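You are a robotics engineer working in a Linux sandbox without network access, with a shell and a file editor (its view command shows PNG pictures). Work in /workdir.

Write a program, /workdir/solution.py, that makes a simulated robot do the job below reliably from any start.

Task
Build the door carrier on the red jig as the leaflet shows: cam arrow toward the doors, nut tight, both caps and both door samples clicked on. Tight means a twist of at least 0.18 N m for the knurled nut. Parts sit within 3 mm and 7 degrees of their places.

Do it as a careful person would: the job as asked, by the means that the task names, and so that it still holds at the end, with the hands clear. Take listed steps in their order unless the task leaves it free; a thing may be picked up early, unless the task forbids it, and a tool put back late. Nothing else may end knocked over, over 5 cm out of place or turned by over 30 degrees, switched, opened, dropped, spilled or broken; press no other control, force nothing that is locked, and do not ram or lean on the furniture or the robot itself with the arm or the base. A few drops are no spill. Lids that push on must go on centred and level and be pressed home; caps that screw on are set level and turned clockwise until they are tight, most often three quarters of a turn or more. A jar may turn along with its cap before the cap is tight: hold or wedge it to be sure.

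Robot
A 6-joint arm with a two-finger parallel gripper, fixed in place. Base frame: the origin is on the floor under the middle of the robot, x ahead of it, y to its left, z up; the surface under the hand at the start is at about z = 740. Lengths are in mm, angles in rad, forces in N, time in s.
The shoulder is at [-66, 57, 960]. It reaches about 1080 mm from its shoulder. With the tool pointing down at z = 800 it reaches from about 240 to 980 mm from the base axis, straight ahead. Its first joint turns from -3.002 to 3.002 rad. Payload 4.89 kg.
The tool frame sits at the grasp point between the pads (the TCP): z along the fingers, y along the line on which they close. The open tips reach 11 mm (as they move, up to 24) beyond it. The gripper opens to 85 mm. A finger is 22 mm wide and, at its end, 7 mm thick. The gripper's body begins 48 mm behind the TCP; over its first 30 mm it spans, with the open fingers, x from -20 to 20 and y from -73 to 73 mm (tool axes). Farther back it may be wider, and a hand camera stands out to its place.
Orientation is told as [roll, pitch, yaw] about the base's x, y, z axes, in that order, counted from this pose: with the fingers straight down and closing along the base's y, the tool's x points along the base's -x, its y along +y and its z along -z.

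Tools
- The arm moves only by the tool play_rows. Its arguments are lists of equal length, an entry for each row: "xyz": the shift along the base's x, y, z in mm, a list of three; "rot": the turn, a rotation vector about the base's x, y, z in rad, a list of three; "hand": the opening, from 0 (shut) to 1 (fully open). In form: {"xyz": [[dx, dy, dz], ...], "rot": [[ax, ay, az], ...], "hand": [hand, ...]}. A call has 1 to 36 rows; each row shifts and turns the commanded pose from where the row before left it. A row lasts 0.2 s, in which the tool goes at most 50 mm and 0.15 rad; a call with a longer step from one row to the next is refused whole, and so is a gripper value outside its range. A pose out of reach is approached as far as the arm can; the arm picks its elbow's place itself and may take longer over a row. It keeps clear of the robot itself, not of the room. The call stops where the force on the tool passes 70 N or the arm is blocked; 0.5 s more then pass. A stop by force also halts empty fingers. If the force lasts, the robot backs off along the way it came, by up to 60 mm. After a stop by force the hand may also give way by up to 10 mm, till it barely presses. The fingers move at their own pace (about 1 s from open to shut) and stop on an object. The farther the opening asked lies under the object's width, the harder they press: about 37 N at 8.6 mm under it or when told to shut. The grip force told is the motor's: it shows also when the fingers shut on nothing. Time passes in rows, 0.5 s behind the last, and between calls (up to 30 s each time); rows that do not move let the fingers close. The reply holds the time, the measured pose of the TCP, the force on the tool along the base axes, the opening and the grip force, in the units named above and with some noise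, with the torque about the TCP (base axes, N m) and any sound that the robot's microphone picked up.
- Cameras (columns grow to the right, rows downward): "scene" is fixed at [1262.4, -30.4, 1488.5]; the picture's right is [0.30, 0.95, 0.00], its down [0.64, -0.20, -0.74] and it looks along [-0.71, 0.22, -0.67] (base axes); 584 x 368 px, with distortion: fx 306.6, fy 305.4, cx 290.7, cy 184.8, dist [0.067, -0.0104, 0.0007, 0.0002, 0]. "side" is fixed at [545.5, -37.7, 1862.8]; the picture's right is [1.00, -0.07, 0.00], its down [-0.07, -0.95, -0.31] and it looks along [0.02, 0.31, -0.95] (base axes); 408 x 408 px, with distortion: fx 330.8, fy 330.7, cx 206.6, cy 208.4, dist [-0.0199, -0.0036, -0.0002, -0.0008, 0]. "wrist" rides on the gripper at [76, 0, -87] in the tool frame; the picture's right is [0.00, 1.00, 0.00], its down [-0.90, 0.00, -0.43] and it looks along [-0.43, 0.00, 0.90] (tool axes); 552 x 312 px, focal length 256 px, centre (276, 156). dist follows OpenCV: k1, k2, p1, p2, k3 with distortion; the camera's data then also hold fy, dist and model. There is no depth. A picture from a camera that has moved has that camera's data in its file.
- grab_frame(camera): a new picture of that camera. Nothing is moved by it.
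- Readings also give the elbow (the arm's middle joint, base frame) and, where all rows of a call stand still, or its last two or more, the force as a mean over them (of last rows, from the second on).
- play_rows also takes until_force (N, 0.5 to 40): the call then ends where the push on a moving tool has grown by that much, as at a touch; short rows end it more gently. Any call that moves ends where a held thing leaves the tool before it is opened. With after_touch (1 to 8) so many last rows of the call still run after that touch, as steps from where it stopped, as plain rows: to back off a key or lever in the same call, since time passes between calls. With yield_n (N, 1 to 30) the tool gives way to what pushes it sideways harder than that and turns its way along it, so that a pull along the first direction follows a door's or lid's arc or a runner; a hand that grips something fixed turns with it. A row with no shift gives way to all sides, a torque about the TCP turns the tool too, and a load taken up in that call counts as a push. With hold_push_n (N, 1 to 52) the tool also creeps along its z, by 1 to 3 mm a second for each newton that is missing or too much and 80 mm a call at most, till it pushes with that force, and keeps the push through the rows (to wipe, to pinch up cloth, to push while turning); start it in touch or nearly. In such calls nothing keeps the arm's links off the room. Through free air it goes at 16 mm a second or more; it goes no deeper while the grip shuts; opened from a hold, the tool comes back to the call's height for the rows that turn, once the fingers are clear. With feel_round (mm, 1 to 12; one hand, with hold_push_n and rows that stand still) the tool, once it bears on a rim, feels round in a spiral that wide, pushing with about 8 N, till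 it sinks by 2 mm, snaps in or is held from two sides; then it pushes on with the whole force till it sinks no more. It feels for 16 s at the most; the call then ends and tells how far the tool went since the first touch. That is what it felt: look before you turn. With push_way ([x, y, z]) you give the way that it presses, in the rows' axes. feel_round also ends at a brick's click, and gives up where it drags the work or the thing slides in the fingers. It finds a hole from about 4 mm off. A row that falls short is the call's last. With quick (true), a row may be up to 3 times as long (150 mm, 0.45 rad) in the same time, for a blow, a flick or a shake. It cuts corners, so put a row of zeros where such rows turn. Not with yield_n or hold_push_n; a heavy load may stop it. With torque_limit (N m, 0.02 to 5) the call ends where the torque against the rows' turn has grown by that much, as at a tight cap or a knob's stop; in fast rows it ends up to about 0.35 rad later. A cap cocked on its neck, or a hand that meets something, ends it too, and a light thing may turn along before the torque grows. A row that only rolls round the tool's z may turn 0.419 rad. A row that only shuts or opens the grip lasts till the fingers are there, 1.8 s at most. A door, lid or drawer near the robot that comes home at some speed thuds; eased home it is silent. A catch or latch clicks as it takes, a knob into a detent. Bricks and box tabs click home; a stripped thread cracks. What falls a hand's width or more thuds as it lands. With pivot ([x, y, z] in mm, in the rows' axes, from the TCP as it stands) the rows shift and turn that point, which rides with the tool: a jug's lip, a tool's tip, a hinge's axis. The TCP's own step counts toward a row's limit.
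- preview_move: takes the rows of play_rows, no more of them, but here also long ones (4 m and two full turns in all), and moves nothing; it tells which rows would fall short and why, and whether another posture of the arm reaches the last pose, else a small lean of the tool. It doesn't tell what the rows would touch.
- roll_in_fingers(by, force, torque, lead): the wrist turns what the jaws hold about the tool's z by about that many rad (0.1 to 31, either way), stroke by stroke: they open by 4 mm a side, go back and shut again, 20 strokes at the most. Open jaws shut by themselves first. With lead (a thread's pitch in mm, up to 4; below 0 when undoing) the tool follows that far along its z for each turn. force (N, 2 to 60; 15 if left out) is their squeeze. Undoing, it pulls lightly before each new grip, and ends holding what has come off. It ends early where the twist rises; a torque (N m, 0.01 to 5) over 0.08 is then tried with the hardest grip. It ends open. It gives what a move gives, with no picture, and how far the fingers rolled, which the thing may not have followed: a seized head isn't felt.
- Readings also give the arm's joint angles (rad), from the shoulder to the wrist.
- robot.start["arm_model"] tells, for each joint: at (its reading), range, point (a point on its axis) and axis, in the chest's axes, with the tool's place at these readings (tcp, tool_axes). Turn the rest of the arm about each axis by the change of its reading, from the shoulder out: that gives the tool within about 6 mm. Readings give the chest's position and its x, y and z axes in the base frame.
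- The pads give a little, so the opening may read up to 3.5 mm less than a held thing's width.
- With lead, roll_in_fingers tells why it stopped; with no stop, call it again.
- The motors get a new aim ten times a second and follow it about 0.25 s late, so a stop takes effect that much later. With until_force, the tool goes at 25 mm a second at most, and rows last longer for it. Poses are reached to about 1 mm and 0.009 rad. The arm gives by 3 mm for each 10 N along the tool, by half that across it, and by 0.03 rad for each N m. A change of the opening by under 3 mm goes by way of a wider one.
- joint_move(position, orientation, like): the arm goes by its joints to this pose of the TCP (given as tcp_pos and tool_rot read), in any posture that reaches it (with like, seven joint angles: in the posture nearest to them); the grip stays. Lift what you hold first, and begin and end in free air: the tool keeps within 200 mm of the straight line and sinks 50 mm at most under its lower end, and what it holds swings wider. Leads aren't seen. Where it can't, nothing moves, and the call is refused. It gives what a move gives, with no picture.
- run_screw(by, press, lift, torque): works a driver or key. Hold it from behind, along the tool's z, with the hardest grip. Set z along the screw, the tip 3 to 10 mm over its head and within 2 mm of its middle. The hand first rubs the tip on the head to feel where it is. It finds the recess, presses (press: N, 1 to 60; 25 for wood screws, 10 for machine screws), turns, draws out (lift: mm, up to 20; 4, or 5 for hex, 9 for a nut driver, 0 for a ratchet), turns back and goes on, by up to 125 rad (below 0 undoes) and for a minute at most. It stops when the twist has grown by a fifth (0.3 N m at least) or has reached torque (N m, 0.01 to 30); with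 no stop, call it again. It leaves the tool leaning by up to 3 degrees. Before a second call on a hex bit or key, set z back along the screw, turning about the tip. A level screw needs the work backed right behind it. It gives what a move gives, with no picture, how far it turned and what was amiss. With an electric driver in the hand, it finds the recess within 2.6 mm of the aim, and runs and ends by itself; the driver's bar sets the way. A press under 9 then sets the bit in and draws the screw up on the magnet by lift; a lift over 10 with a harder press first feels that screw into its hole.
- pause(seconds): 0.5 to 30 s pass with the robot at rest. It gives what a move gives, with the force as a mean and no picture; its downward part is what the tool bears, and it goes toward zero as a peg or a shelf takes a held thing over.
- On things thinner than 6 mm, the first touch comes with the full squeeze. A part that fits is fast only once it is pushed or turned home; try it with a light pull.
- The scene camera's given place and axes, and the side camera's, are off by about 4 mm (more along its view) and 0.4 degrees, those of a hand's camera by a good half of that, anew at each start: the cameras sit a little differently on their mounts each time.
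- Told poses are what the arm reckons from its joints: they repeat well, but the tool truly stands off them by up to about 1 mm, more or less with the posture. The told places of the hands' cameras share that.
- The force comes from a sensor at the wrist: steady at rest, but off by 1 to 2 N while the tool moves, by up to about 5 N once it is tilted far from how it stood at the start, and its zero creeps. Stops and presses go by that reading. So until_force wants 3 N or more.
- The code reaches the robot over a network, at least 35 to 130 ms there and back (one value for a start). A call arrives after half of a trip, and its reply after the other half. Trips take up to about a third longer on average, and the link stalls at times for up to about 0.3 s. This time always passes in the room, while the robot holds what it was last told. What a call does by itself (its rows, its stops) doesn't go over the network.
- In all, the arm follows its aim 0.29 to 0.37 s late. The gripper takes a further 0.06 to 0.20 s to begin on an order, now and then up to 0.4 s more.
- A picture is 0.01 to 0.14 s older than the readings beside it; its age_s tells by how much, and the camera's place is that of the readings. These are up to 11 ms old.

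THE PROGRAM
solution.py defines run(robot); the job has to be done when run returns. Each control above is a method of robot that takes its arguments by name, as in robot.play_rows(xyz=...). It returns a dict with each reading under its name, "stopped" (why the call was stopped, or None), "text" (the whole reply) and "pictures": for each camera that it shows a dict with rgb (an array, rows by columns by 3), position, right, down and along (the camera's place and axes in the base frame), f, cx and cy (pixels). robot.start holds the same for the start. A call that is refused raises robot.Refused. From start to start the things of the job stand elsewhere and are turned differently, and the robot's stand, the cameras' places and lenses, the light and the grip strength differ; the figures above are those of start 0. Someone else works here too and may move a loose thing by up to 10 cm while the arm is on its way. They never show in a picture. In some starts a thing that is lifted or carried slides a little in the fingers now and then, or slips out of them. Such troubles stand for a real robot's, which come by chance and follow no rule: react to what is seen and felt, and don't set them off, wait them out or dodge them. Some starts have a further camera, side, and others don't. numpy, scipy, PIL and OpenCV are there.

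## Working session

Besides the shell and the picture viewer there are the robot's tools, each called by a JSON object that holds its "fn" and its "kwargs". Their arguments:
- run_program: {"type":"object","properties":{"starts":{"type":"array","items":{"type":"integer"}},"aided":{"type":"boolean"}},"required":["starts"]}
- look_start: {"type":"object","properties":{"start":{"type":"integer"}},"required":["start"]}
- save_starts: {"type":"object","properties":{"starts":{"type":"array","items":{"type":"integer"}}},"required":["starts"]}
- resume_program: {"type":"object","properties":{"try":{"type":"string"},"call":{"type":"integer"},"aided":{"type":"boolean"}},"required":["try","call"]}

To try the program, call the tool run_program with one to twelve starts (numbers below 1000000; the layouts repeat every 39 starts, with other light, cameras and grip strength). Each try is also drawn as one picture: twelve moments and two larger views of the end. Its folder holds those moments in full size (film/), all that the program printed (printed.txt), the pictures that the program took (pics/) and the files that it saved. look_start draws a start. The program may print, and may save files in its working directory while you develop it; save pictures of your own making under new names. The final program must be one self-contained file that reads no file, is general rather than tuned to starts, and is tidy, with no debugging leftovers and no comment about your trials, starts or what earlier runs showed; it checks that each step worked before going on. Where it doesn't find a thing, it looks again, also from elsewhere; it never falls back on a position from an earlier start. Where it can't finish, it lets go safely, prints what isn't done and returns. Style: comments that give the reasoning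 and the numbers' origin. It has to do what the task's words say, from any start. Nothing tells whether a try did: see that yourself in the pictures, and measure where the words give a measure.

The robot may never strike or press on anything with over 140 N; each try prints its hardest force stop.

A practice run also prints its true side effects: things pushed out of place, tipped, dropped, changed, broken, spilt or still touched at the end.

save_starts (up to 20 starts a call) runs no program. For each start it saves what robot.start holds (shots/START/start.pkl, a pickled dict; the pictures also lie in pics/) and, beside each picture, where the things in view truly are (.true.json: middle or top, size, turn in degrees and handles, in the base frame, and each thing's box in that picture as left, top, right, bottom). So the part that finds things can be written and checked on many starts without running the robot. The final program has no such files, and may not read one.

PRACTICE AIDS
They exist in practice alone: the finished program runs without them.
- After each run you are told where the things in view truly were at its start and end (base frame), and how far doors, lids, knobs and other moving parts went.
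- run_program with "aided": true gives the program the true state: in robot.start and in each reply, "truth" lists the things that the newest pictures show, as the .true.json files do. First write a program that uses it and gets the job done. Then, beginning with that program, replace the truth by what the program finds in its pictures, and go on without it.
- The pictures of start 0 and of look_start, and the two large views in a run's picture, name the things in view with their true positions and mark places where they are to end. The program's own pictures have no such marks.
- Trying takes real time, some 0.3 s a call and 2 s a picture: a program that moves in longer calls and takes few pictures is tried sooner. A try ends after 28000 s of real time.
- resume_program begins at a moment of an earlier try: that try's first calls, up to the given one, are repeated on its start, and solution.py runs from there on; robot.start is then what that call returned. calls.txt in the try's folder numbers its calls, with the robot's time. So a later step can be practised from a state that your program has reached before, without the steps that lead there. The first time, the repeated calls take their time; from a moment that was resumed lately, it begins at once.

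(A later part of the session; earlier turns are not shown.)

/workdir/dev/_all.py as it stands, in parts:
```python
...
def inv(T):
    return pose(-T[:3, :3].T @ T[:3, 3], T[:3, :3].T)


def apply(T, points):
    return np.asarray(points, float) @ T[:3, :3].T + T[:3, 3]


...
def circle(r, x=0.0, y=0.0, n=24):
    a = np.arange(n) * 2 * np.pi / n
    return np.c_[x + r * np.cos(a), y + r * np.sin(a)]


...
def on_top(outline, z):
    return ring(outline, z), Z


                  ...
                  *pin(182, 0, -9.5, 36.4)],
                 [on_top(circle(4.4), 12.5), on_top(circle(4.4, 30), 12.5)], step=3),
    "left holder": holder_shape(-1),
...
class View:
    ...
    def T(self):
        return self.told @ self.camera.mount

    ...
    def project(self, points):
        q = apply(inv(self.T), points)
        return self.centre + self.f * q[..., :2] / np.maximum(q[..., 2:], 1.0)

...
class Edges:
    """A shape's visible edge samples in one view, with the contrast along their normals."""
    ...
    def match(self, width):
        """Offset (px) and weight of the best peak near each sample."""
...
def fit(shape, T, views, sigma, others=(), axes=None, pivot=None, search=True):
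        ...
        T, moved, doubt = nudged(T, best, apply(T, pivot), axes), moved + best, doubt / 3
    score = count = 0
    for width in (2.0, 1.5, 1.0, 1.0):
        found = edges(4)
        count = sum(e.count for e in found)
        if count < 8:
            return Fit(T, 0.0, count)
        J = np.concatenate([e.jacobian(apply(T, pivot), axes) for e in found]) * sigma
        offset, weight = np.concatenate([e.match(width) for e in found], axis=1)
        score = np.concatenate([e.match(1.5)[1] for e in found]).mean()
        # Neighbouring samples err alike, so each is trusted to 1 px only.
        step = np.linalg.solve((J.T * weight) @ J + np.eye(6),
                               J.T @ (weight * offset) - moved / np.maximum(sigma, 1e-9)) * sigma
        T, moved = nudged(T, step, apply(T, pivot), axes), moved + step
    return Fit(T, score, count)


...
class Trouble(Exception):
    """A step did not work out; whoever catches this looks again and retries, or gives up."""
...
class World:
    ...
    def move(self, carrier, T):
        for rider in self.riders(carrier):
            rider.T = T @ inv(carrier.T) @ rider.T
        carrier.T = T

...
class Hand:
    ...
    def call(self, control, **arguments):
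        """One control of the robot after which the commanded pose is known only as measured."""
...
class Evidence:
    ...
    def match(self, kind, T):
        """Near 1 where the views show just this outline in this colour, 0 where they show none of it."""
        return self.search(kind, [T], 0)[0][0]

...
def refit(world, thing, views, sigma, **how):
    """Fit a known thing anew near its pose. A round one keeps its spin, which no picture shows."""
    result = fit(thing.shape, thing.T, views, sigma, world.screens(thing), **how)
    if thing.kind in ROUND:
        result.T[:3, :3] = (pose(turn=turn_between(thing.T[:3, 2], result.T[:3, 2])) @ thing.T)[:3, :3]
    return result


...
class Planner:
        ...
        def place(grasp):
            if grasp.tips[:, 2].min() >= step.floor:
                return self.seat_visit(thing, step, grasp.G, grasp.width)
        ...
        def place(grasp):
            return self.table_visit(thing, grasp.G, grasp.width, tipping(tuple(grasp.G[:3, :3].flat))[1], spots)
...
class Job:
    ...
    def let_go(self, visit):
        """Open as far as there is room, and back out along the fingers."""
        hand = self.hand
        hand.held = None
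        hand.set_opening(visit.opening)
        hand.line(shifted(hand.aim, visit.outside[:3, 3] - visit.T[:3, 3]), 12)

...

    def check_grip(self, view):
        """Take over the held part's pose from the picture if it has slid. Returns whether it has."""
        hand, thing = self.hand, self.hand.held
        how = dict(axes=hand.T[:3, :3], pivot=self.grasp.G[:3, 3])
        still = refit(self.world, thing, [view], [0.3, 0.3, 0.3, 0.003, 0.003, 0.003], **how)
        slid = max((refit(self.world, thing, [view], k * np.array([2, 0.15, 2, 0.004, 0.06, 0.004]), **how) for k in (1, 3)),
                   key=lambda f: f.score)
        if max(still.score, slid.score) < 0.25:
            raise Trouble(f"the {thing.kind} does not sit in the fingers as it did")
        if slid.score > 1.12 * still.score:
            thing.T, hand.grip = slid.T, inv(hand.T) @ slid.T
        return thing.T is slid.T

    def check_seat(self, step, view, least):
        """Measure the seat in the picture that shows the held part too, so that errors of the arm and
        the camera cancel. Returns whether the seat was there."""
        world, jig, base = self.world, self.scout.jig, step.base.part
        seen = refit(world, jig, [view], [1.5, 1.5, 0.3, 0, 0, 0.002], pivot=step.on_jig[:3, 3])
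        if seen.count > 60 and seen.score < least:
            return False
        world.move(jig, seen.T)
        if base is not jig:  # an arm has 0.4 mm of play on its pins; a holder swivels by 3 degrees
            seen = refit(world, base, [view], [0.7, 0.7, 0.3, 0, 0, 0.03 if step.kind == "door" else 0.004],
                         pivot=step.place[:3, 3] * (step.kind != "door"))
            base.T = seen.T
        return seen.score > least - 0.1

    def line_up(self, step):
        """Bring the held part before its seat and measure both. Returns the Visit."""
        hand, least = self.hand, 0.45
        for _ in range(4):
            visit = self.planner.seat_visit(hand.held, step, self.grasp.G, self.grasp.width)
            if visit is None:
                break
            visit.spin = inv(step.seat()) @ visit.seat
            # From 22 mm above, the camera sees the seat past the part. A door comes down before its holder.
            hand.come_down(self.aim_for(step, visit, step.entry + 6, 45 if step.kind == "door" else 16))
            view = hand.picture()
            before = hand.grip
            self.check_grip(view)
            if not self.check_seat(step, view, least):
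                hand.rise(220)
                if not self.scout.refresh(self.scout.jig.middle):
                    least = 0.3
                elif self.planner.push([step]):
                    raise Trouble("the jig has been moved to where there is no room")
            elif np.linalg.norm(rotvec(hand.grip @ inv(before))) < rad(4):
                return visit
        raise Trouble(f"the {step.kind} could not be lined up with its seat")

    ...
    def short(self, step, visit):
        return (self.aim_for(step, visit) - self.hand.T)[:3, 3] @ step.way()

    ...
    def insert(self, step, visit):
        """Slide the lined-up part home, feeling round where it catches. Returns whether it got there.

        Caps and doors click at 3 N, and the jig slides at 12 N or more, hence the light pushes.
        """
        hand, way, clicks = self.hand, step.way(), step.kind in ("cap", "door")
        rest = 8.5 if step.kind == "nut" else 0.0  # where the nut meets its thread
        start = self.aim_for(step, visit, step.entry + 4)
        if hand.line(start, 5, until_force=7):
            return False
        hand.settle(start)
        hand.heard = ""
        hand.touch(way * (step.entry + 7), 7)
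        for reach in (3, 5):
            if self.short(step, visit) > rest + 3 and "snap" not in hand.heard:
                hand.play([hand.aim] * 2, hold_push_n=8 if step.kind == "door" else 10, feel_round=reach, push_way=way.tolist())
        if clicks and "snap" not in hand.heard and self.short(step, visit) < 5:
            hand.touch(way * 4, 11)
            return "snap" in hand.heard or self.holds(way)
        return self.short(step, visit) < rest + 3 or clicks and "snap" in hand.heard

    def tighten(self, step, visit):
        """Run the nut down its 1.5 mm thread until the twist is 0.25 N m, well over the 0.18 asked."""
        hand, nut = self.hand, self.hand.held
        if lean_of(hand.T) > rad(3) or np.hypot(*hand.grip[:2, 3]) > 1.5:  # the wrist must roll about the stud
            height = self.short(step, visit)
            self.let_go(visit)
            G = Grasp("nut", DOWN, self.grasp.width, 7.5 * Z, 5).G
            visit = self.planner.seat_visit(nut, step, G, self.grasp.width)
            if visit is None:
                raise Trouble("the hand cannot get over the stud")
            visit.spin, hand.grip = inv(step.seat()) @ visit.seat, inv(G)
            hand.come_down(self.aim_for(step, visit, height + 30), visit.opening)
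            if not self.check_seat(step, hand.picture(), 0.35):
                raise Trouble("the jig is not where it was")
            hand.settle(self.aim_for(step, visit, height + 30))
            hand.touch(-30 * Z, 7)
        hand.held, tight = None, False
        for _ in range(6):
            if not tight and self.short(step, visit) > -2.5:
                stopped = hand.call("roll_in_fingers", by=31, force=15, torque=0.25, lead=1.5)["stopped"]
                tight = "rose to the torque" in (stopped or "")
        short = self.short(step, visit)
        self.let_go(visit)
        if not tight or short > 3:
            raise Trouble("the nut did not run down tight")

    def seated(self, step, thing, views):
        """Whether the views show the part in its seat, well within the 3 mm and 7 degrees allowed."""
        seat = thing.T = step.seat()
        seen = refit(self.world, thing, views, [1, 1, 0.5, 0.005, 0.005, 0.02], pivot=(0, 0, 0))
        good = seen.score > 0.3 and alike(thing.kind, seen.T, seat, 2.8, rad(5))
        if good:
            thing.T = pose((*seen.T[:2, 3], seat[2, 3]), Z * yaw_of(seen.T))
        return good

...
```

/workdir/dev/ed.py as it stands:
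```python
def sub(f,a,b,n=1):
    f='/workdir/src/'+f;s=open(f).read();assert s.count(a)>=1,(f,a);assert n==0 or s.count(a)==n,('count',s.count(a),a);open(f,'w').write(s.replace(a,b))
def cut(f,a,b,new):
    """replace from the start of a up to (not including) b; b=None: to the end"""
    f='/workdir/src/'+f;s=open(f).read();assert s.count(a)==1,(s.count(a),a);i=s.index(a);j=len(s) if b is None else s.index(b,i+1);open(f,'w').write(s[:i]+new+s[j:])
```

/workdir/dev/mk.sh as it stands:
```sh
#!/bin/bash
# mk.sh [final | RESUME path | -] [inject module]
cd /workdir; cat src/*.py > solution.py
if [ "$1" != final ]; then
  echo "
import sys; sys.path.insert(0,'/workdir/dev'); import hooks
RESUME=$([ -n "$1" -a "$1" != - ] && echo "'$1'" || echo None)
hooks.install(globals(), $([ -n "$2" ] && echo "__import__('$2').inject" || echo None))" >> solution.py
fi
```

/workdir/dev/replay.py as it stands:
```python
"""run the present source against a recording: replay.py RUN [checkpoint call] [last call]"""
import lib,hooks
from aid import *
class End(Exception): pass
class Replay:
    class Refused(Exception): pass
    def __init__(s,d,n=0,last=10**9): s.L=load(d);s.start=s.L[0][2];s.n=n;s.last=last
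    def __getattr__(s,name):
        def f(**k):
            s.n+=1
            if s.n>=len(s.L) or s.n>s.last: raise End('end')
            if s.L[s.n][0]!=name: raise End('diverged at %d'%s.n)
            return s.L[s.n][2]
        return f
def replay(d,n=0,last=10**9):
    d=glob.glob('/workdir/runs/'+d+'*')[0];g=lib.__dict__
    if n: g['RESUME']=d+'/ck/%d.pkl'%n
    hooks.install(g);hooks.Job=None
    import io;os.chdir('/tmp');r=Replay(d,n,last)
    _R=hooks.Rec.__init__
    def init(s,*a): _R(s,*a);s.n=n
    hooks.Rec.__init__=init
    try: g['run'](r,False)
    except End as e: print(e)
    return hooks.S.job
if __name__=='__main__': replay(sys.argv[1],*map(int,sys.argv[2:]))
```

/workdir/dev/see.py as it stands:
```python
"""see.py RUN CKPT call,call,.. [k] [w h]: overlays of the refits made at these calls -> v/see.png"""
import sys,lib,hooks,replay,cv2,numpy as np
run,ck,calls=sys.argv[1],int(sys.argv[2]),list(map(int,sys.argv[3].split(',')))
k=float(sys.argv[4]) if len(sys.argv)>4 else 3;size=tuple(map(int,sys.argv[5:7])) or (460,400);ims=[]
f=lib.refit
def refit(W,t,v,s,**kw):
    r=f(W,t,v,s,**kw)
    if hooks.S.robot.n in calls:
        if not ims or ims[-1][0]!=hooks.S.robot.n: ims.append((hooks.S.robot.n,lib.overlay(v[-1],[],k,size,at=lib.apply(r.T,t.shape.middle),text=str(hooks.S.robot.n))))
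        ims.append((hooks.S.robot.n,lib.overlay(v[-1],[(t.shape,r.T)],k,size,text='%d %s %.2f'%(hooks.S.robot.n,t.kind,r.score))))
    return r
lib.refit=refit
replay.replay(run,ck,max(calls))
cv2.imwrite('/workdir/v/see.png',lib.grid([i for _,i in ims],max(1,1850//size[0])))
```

View /workdir/v/see.png

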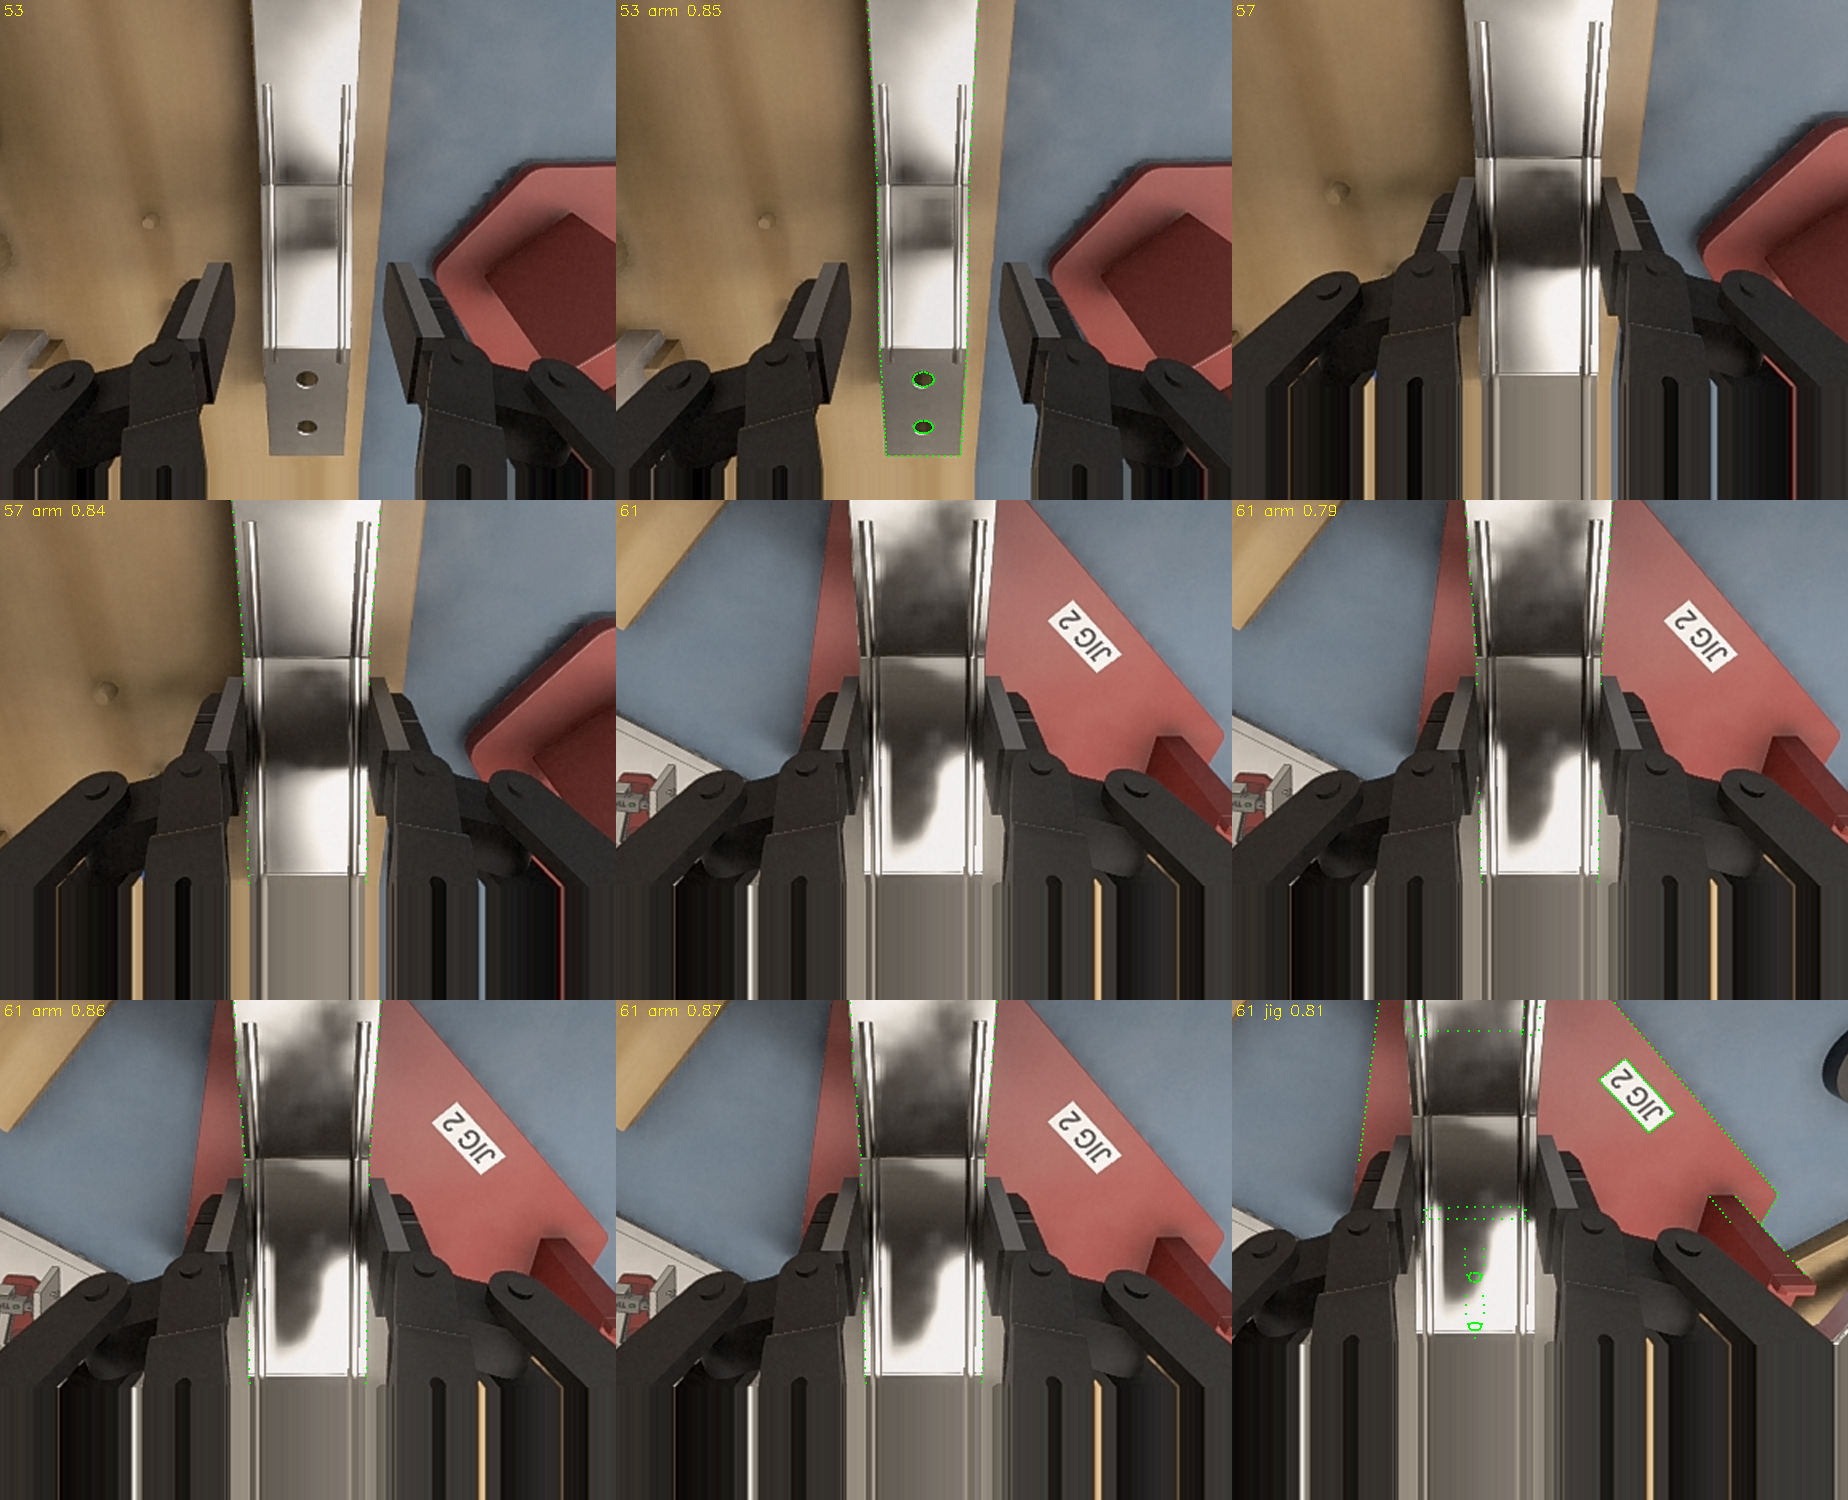

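```bash
cd /workdir/dev; cat ed.py; cat > /tmp/e.py <<'E'
import sys; sys.path.insert(0,'/workdir/dev')
from ed import *
sub('b_shapes','''[on_top(circle(4.4), 12.5), on_top(circle(4.4, 30), 12.5)], step=3),''',
'''[on_top(circle(4.4), 12.5), on_top(circle(4.4, 30), 12.5),  # the holes, then the two bends
                  on_top([(48.2, -13), (48.2, 13)], 12.5), on_top([(110.4, -13), (110.4, 13)], -9.5)], step=3),''')
sub('c_vision','''        offset, weight = np.concatenate([e.match(width) for e in found], axis=1)
        score = np.concatenate([e.match(1.5)[1] for e in found]).mean()
        # Neighbouring samples err alike, so each is trusted to 1 px only.
''','''        offset, weight = np.concatenate([e.match(width) for e in found], axis=1)
        score = np.concatenate([e.match(1.5)[1] for e in found]).mean()
        # The samples of an edge err alike (bevels, glints), so a view counts for 25 samples of 1 px at most.
        weight /= np.concatenate([np.full(e.count, 1 + e.count / 25) for e in found])
''')
E
python /tmp/e.py; export OMP_NUM_THREADS=1 OPENBLAS_NUM_THREADS=1; python see.py 018_start21 50 53,57,61 2.5 616 620;  python replay.py 018_start6 85 96
```

```text
def sub(f,a,b,n=1):
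    f='/workdir/src/'+f;s=open(f).read();assert s.count(a)>=1,(f,a);assert n==0 or s.count(a)==n,('count',s.count(a),a);open(f,'w').write(s.replace(a,b))
def cut(f,a,b,new):
    """replace from the start of a up to (not including) b; b=None: to the end"""
    f='/workdir/src/'+f;s=open(f).read();assert s.count(a)==1,(s.count(a),a);i=s.index(a);j=len(s) if b is None else s.index(b,i+1);open(f,'w').write(s[:i]+new+s[j:])
50 131/1 ===== search for the parts
50 131/1 ===== right arm
50 131/3 PICK arm cost 0.50 lean [0.0 0.1] w 36.00 [90.0 0.0 4.5] open 49.00 to seat
53 141/3   refit pick arm 0.85 206 [0.4 0.6 -0.1 0.0 0.0 -0.0] truth[-1.9 -0.4 -0.1] t0
57 148/3   refit pick arm 0.84 72 [0.2 -0.1 0.5 0.3 -0.3 0.1] truth[-1.4 -0.9 0.0] t0
58 152/3   held 36.00 [0.3 -0.2 -0.7 0.0 -0.1 -0.1]
61 157/3   refit check_grip arm 0.79 72 [-0.1 0.0 -0.2 0.1 -0.0 0.0] truth[-0.7 -1.3 0.7] t0
61 157/3   refit <genexpr> arm 0.86 72 [-0.1 0.2 -0.7 0.2 -0.0 0.0] truth[-0.6 -1.4 1.4] t0
61 157/3   refit <genexpr> arm 0.87 72 [-0.1 0.4 -0.7 0.2 -0.1 0.0] truth[-0.6 -1.7 1.3] t0
61 157/3   refit check_seat jig 0.81 201 [-0.3 0.6 0.0 -0.0 -0.0 0.1] truth[-0.8 -0.2 -0.1] t0
end
85 215/1 ===== search for the parts
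85 215/1 ===== right damper
85 215/2 PICK damper cost 0.94 lean [0.0 0.1] w 14.00 [0.0 0.0 33.9] open 27.00 to seat
88 221/2   refit pick damper 0.65 116 [0.2 -0.4 0.0 0.0 0.0 0.2] truth[-0.7 0.2 0.1] t0
92 229/2   refit pick damper 0.59 81 [0.0 0.2 0.0 -0.0 -0.1 -0.5] truth[0.0 -0.5 1.0] t0
93 233/2   held 14.00 [-0.7 0.2 0.9 -0.0 -0.2 0.3]
96 241/2   refit check_grip damper 0.51 80 [0.2 0.1 -0.2 0.0 -0.0 0.0] truth[0.5 -0.5 -1.1] t0
96 241/2   refit <genexpr> damper 0.55 82 [-0.5 0.6 -1.3 -1.3 -1.3 -0.1] truth[1.4 -1.2 -0.2] t0
96 241/2   refit <genexpr> damper 0.61 83 [1.5 -0.7 1.5 -2.6 -2.9 0.3] truth[-0.4 -0.2 -3.2] t0
96 241/2   refit check_seat jig 0.66 404 [-0.3 0.2 -0.2 0.0 -0.0 -0.1] truth[1.2 0.2 -0.4] t0
endTraceback (most recent call last):
  File "/tmp/e.py", line 3, in <module>
    sub('b_shapes','''[on_top(circle(4.4), 12.5), on_top(circle(4.4, 30), 12.5)], step=3),''',
    ~~~^^^^^^^^^^^^^^^^^^^^^^^^^^^^^^^^^^^^^^^^^^^^^^^^^^^^^^^^^^^^^^^^^^^^^^^^^^^^^^^^^^^^^^^
    '''[on_top(circle(4.4), 12.5), on_top(circle(4.4, 30), 12.5),  # the holes, then the two bends
    ^^^^^^^^^^^^^^^^^^^^^^^^^^^^^^^^^^^^^^^^^^^^^^^^^^^^^^^^^^^^^^^^^^^^^^^^^^^^^^^^^^^^^^^^^^^^^^
                      on_top([(48.2, -13), (48.2, 13)], 12.5), on_top([(110.4, -13), (110.4, 13)], -9.5)], step=3),''')
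                      ^^^^^^^^^^^^^^^^^^^^^^^^^^^^^^^^^^^^^^^^^^^^^^^^^^^^^^^^^^^^^^^^^^^^^^^^^^^^^^^^^^^^^^^^^^^^^^^^^
  File "/workdir/dev/ed.py", line 2, in sub
    f='/workdir/src/'+f;s=open(f).read();assert s.count(a)>=1,(f,a);assert n==0 or s.count(a)==n,('count',s.count(a),a);open(f,'w').write(s.replace(a,b))
                          ~~~~^^^
FileNotFoundError: [Errno 2] No such file or directory: '/workdir/src/b_shapes'
```

View /workdir/v/see.png

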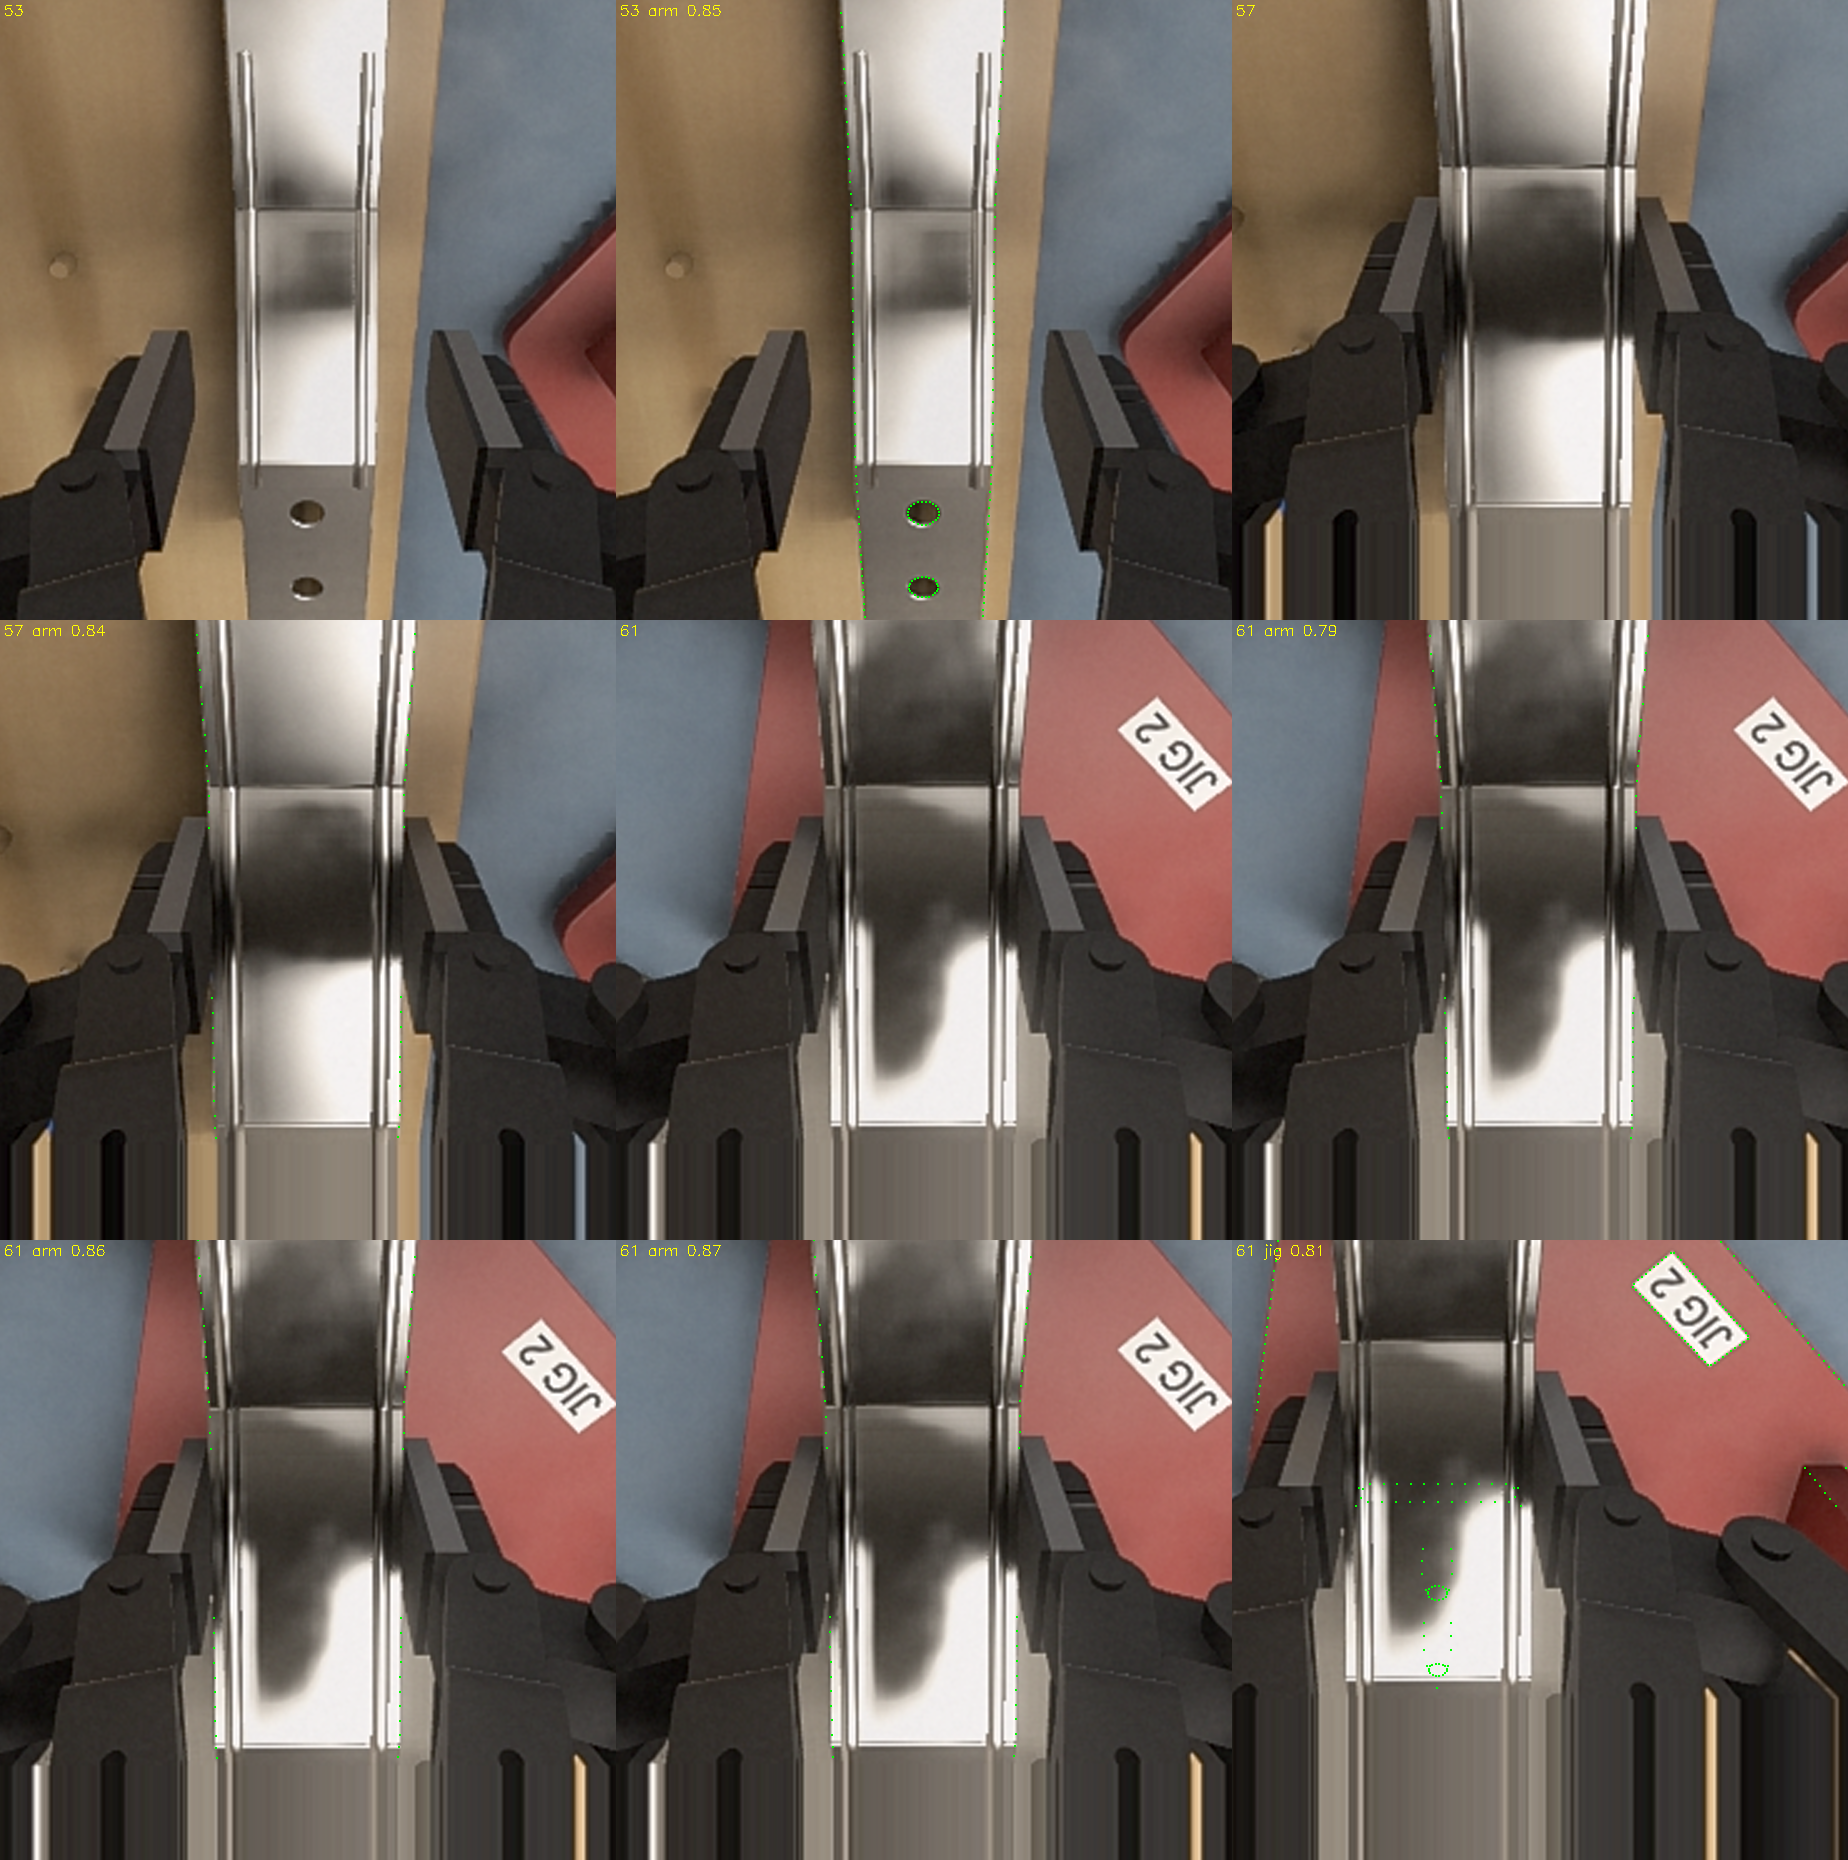

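```bash
cd /workdir/dev; sed -i "s#f='/workdir/src/'+f;#f='/workdir/src/'+f.replace('.py','')+'.py';#" ed.py; python /tmp/e.py; export OMP_NUM_THREADS=1 OPENBLAS_NUM_THREADS=1; python see.py 018_start21 50 53,57 2 300 520;  python replay.py 018_start6 85 96 | tail -7; python replay.py 018_start21 68 78 | tail -7
```

```text
50 131/1 ===== search for the parts
50 131/1 ===== right arm
50 131/2 PICK arm cost 0.50 lean [0.0 0.1] w 36.00 [90.0 0.0 4.5] open 49.00 to seat
53 141/2   refit pick arm 0.83 276 [0.6 0.8 -0.0 0.0 0.0 0.0] truth[-2.1 -0.7 -0.2] t0
57 148/2   refit pick arm 0.79 139 [-0.1 0.1 -0.2 -0.0 0.0 0.2] truth[-1.5 -1.3 -0.1] t0
end
92 229/2   refit pick damper 0.59 81 [-0.0 0.1 0.0 -0.0 -0.0 -0.5] truth[0.1 -0.5 1.1] t0
93 233/2   held 14.00 [-0.7 0.1 1.0 -0.0 -0.2 0.3]
96 241/2   refit check_grip damper 0.50 80 [0.1 0.0 -0.1 0.0 -0.0 0.0] truth[0.5 -0.5 -1.2] t0
96 241/2   refit <genexpr> damper 0.52 82 [-0.2 0.3 -0.5 -1.3 -1.3 -0.0] truth[1.0 -0.9 -0.9] t0
96 241/2   refit <genexpr> damper 0.60 82 [2.7 -1.9 3.5 -3.4 -3.8 0.3] truth[-1.5 0.9 -5.3] t0
96 241/2   refit check_seat jig 0.65 401 [-0.2 0.3 -0.0 0.0 -0.0 -0.0] truth[1.0 0.3 -0.5] t0
end
74 184/3   refit pick arm 0.73 139 [0.5 0.4 -0.4 -0.1 0.1 0.1] truth[-1.3 -1.6 0.0] t0
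75 187/3   held 36.00 [-0.5 0.2 -0.2 0.0 0.2 -0.2]
78 193/3   refit check_grip arm 0.71 139 [0.1 0.1 -0.1 0.0 0.0 -0.0] truth[-2.0 -0.4 0.4] t0
78 193/3   refit <genexpr> arm 0.85 138 [0.1 -0.1 2.9 0.1 -1.7 -0.1] truth[-1.8 -0.4 0.1] t0
78 193/3   refit <genexpr> arm 0.87 138 [0.1 -0.1 3.0 0.1 -1.8 -0.2] truth[-1.8 -0.4 0.2] t0
78 193/3   refit check_seat jig 0.79 199 [0.1 -0.3 0.0 -0.0 -0.0 -0.0] truth[-0.9 0.1 -0.1] t0
end
```

View /workdir/v/see.png

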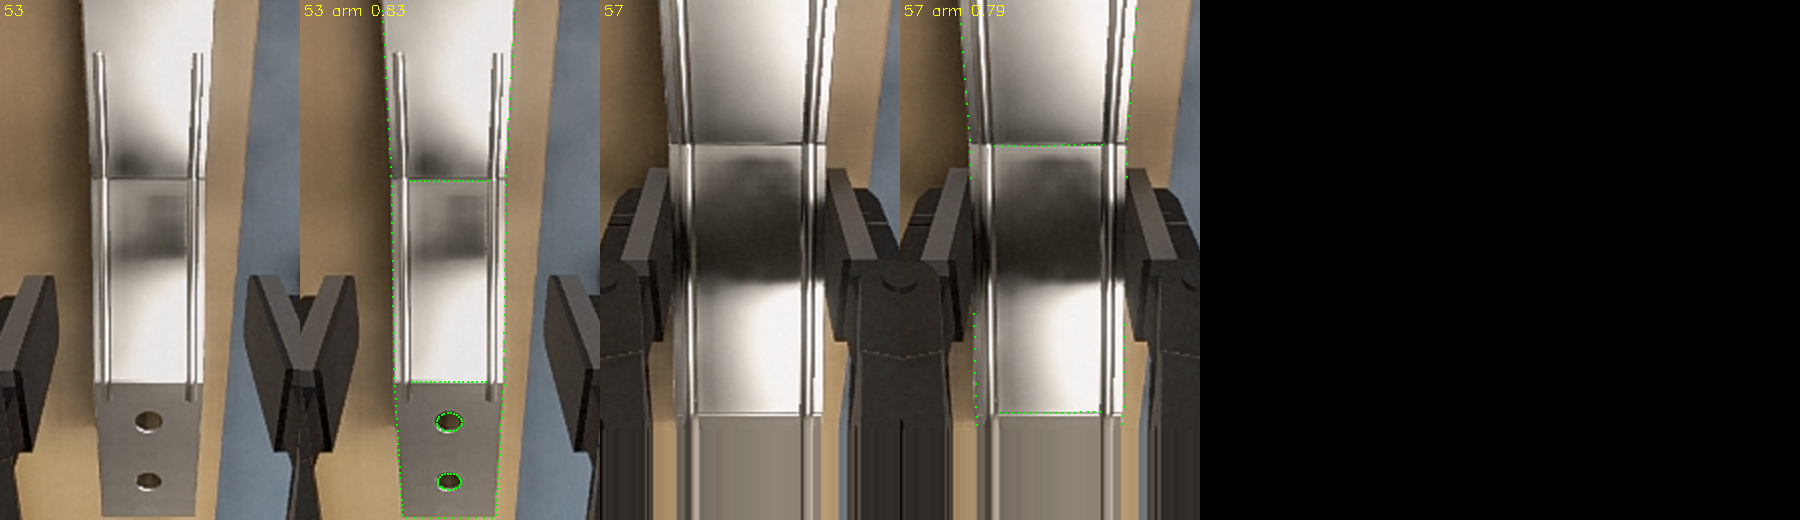

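```bash
cd /workdir/dev; cat > /tmp/e.py <<'E'
import sys; sys.path.insert(0,'/workdir/dev')
from ed import *
cut('i_job','    def check_grip(self, view):','    def line_up(self, step):','''    def check_grip(self, view):
        """Take over the held part's pose from the picture if it has slid in the fingers.

        Its bevels shift its edges by up to 2 px as the light changes, so less than 3 px is no slide.
        """
        hand, thing = self.hand, self.hand.held
        how = dict(axes=hand.T[:3, :3], pivot=self.grasp.G[:3, 3])
        best = still = refit(self.world, thing, [view], [0.3, 0.3, 0.3, 0.003, 0.003, 0.003], **how)
        edges = Edges(view, thing.shape, still.T, (), 1)
        for scale in (1, 3) if edges.count else ():
            slid = refit(self.world, thing, [view], scale * np.array([1.5, 0.15, 2, 0.004, 0.06, 0.004]), **how)
            moved = view.project(apply(slid.T, thing.shape.points[edges.index])) - edges.pixels
            if np.percentile(np.abs((moved * edges.normal).sum(1)), 95) > 3 and slid.score > 1.12 * best.score:
                best = slid
        if best.score < 0.25:
            raise Trouble(f"the {thing.kind} does not sit in the fingers as it did")
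        if best is not still:
            thing.T, hand.grip = best.T, inv(hand.T) @ best.T

    def check_seat(self, step, view, least):
        """Measure the seat in the picture that shows the held part too, so that errors of the arm and
        the camera cancel. Returns whether the seat was there."""
        world, jig, base = self.world, self.scout.jig, step.base.part
        still, nudged_on = (refit(world, jig, [view], sigma, pivot=step.on_jig[:3, 3])
                            for sigma in ([1.2, 1.2, 0.3, 0, 0, 0.002], [3, 3, 0.3, 0, 0, 0.02]))
        seen = nudged_on if nudged_on.count > 150 and nudged_on.score > 1.1 * still.score else still
        if seen.count > 60:
            if seen.score < least:
                return False
            world.move(jig, seen.T)
        if base is not jig:  # an arm has 0.4 mm of play on its pins; a holder swivels by 3 degrees
            seen = refit(world, base, [view], [0.7, 0.7, 0.3, 0, 0, 0.03 if step.kind == "door" else 0.004],
                         pivot=step.place[:3, 3] * (step.kind != "door"))
            base.T = seen.T
        return seen.score > least - 0.1

''')
sub('i_job','''            if self.short(step, visit) > rest + 3 and "snap"''','''            if self.short(step, visit) > rest + (2 if clicks else 4) and "snap"''')
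sub('i_job','''return self.short(step, visit) < rest + 3 or clicks''','''return self.short(step, visit) < rest + 4 or clicks''')
cut('i_job','        hand.held, tight = None, False','    def seated(','''        hand.held, tight = None, False
        for _ in range(5):  # a call makes 2.5 of the 6 turns
            if not tight:
                stopped = hand.call("roll_in_fingers", by=31, force=15, torque=0.25, lead=1.5)["stopped"]
                tight = "rose to the torque" in (stopped or "")
        self.let_go(visit)
        if not tight:
            raise Trouble("the nut did not run down tight")

''')
E
python /tmp/e.py; cd ..; dev/mk.sh
```

```text
(no output)
```

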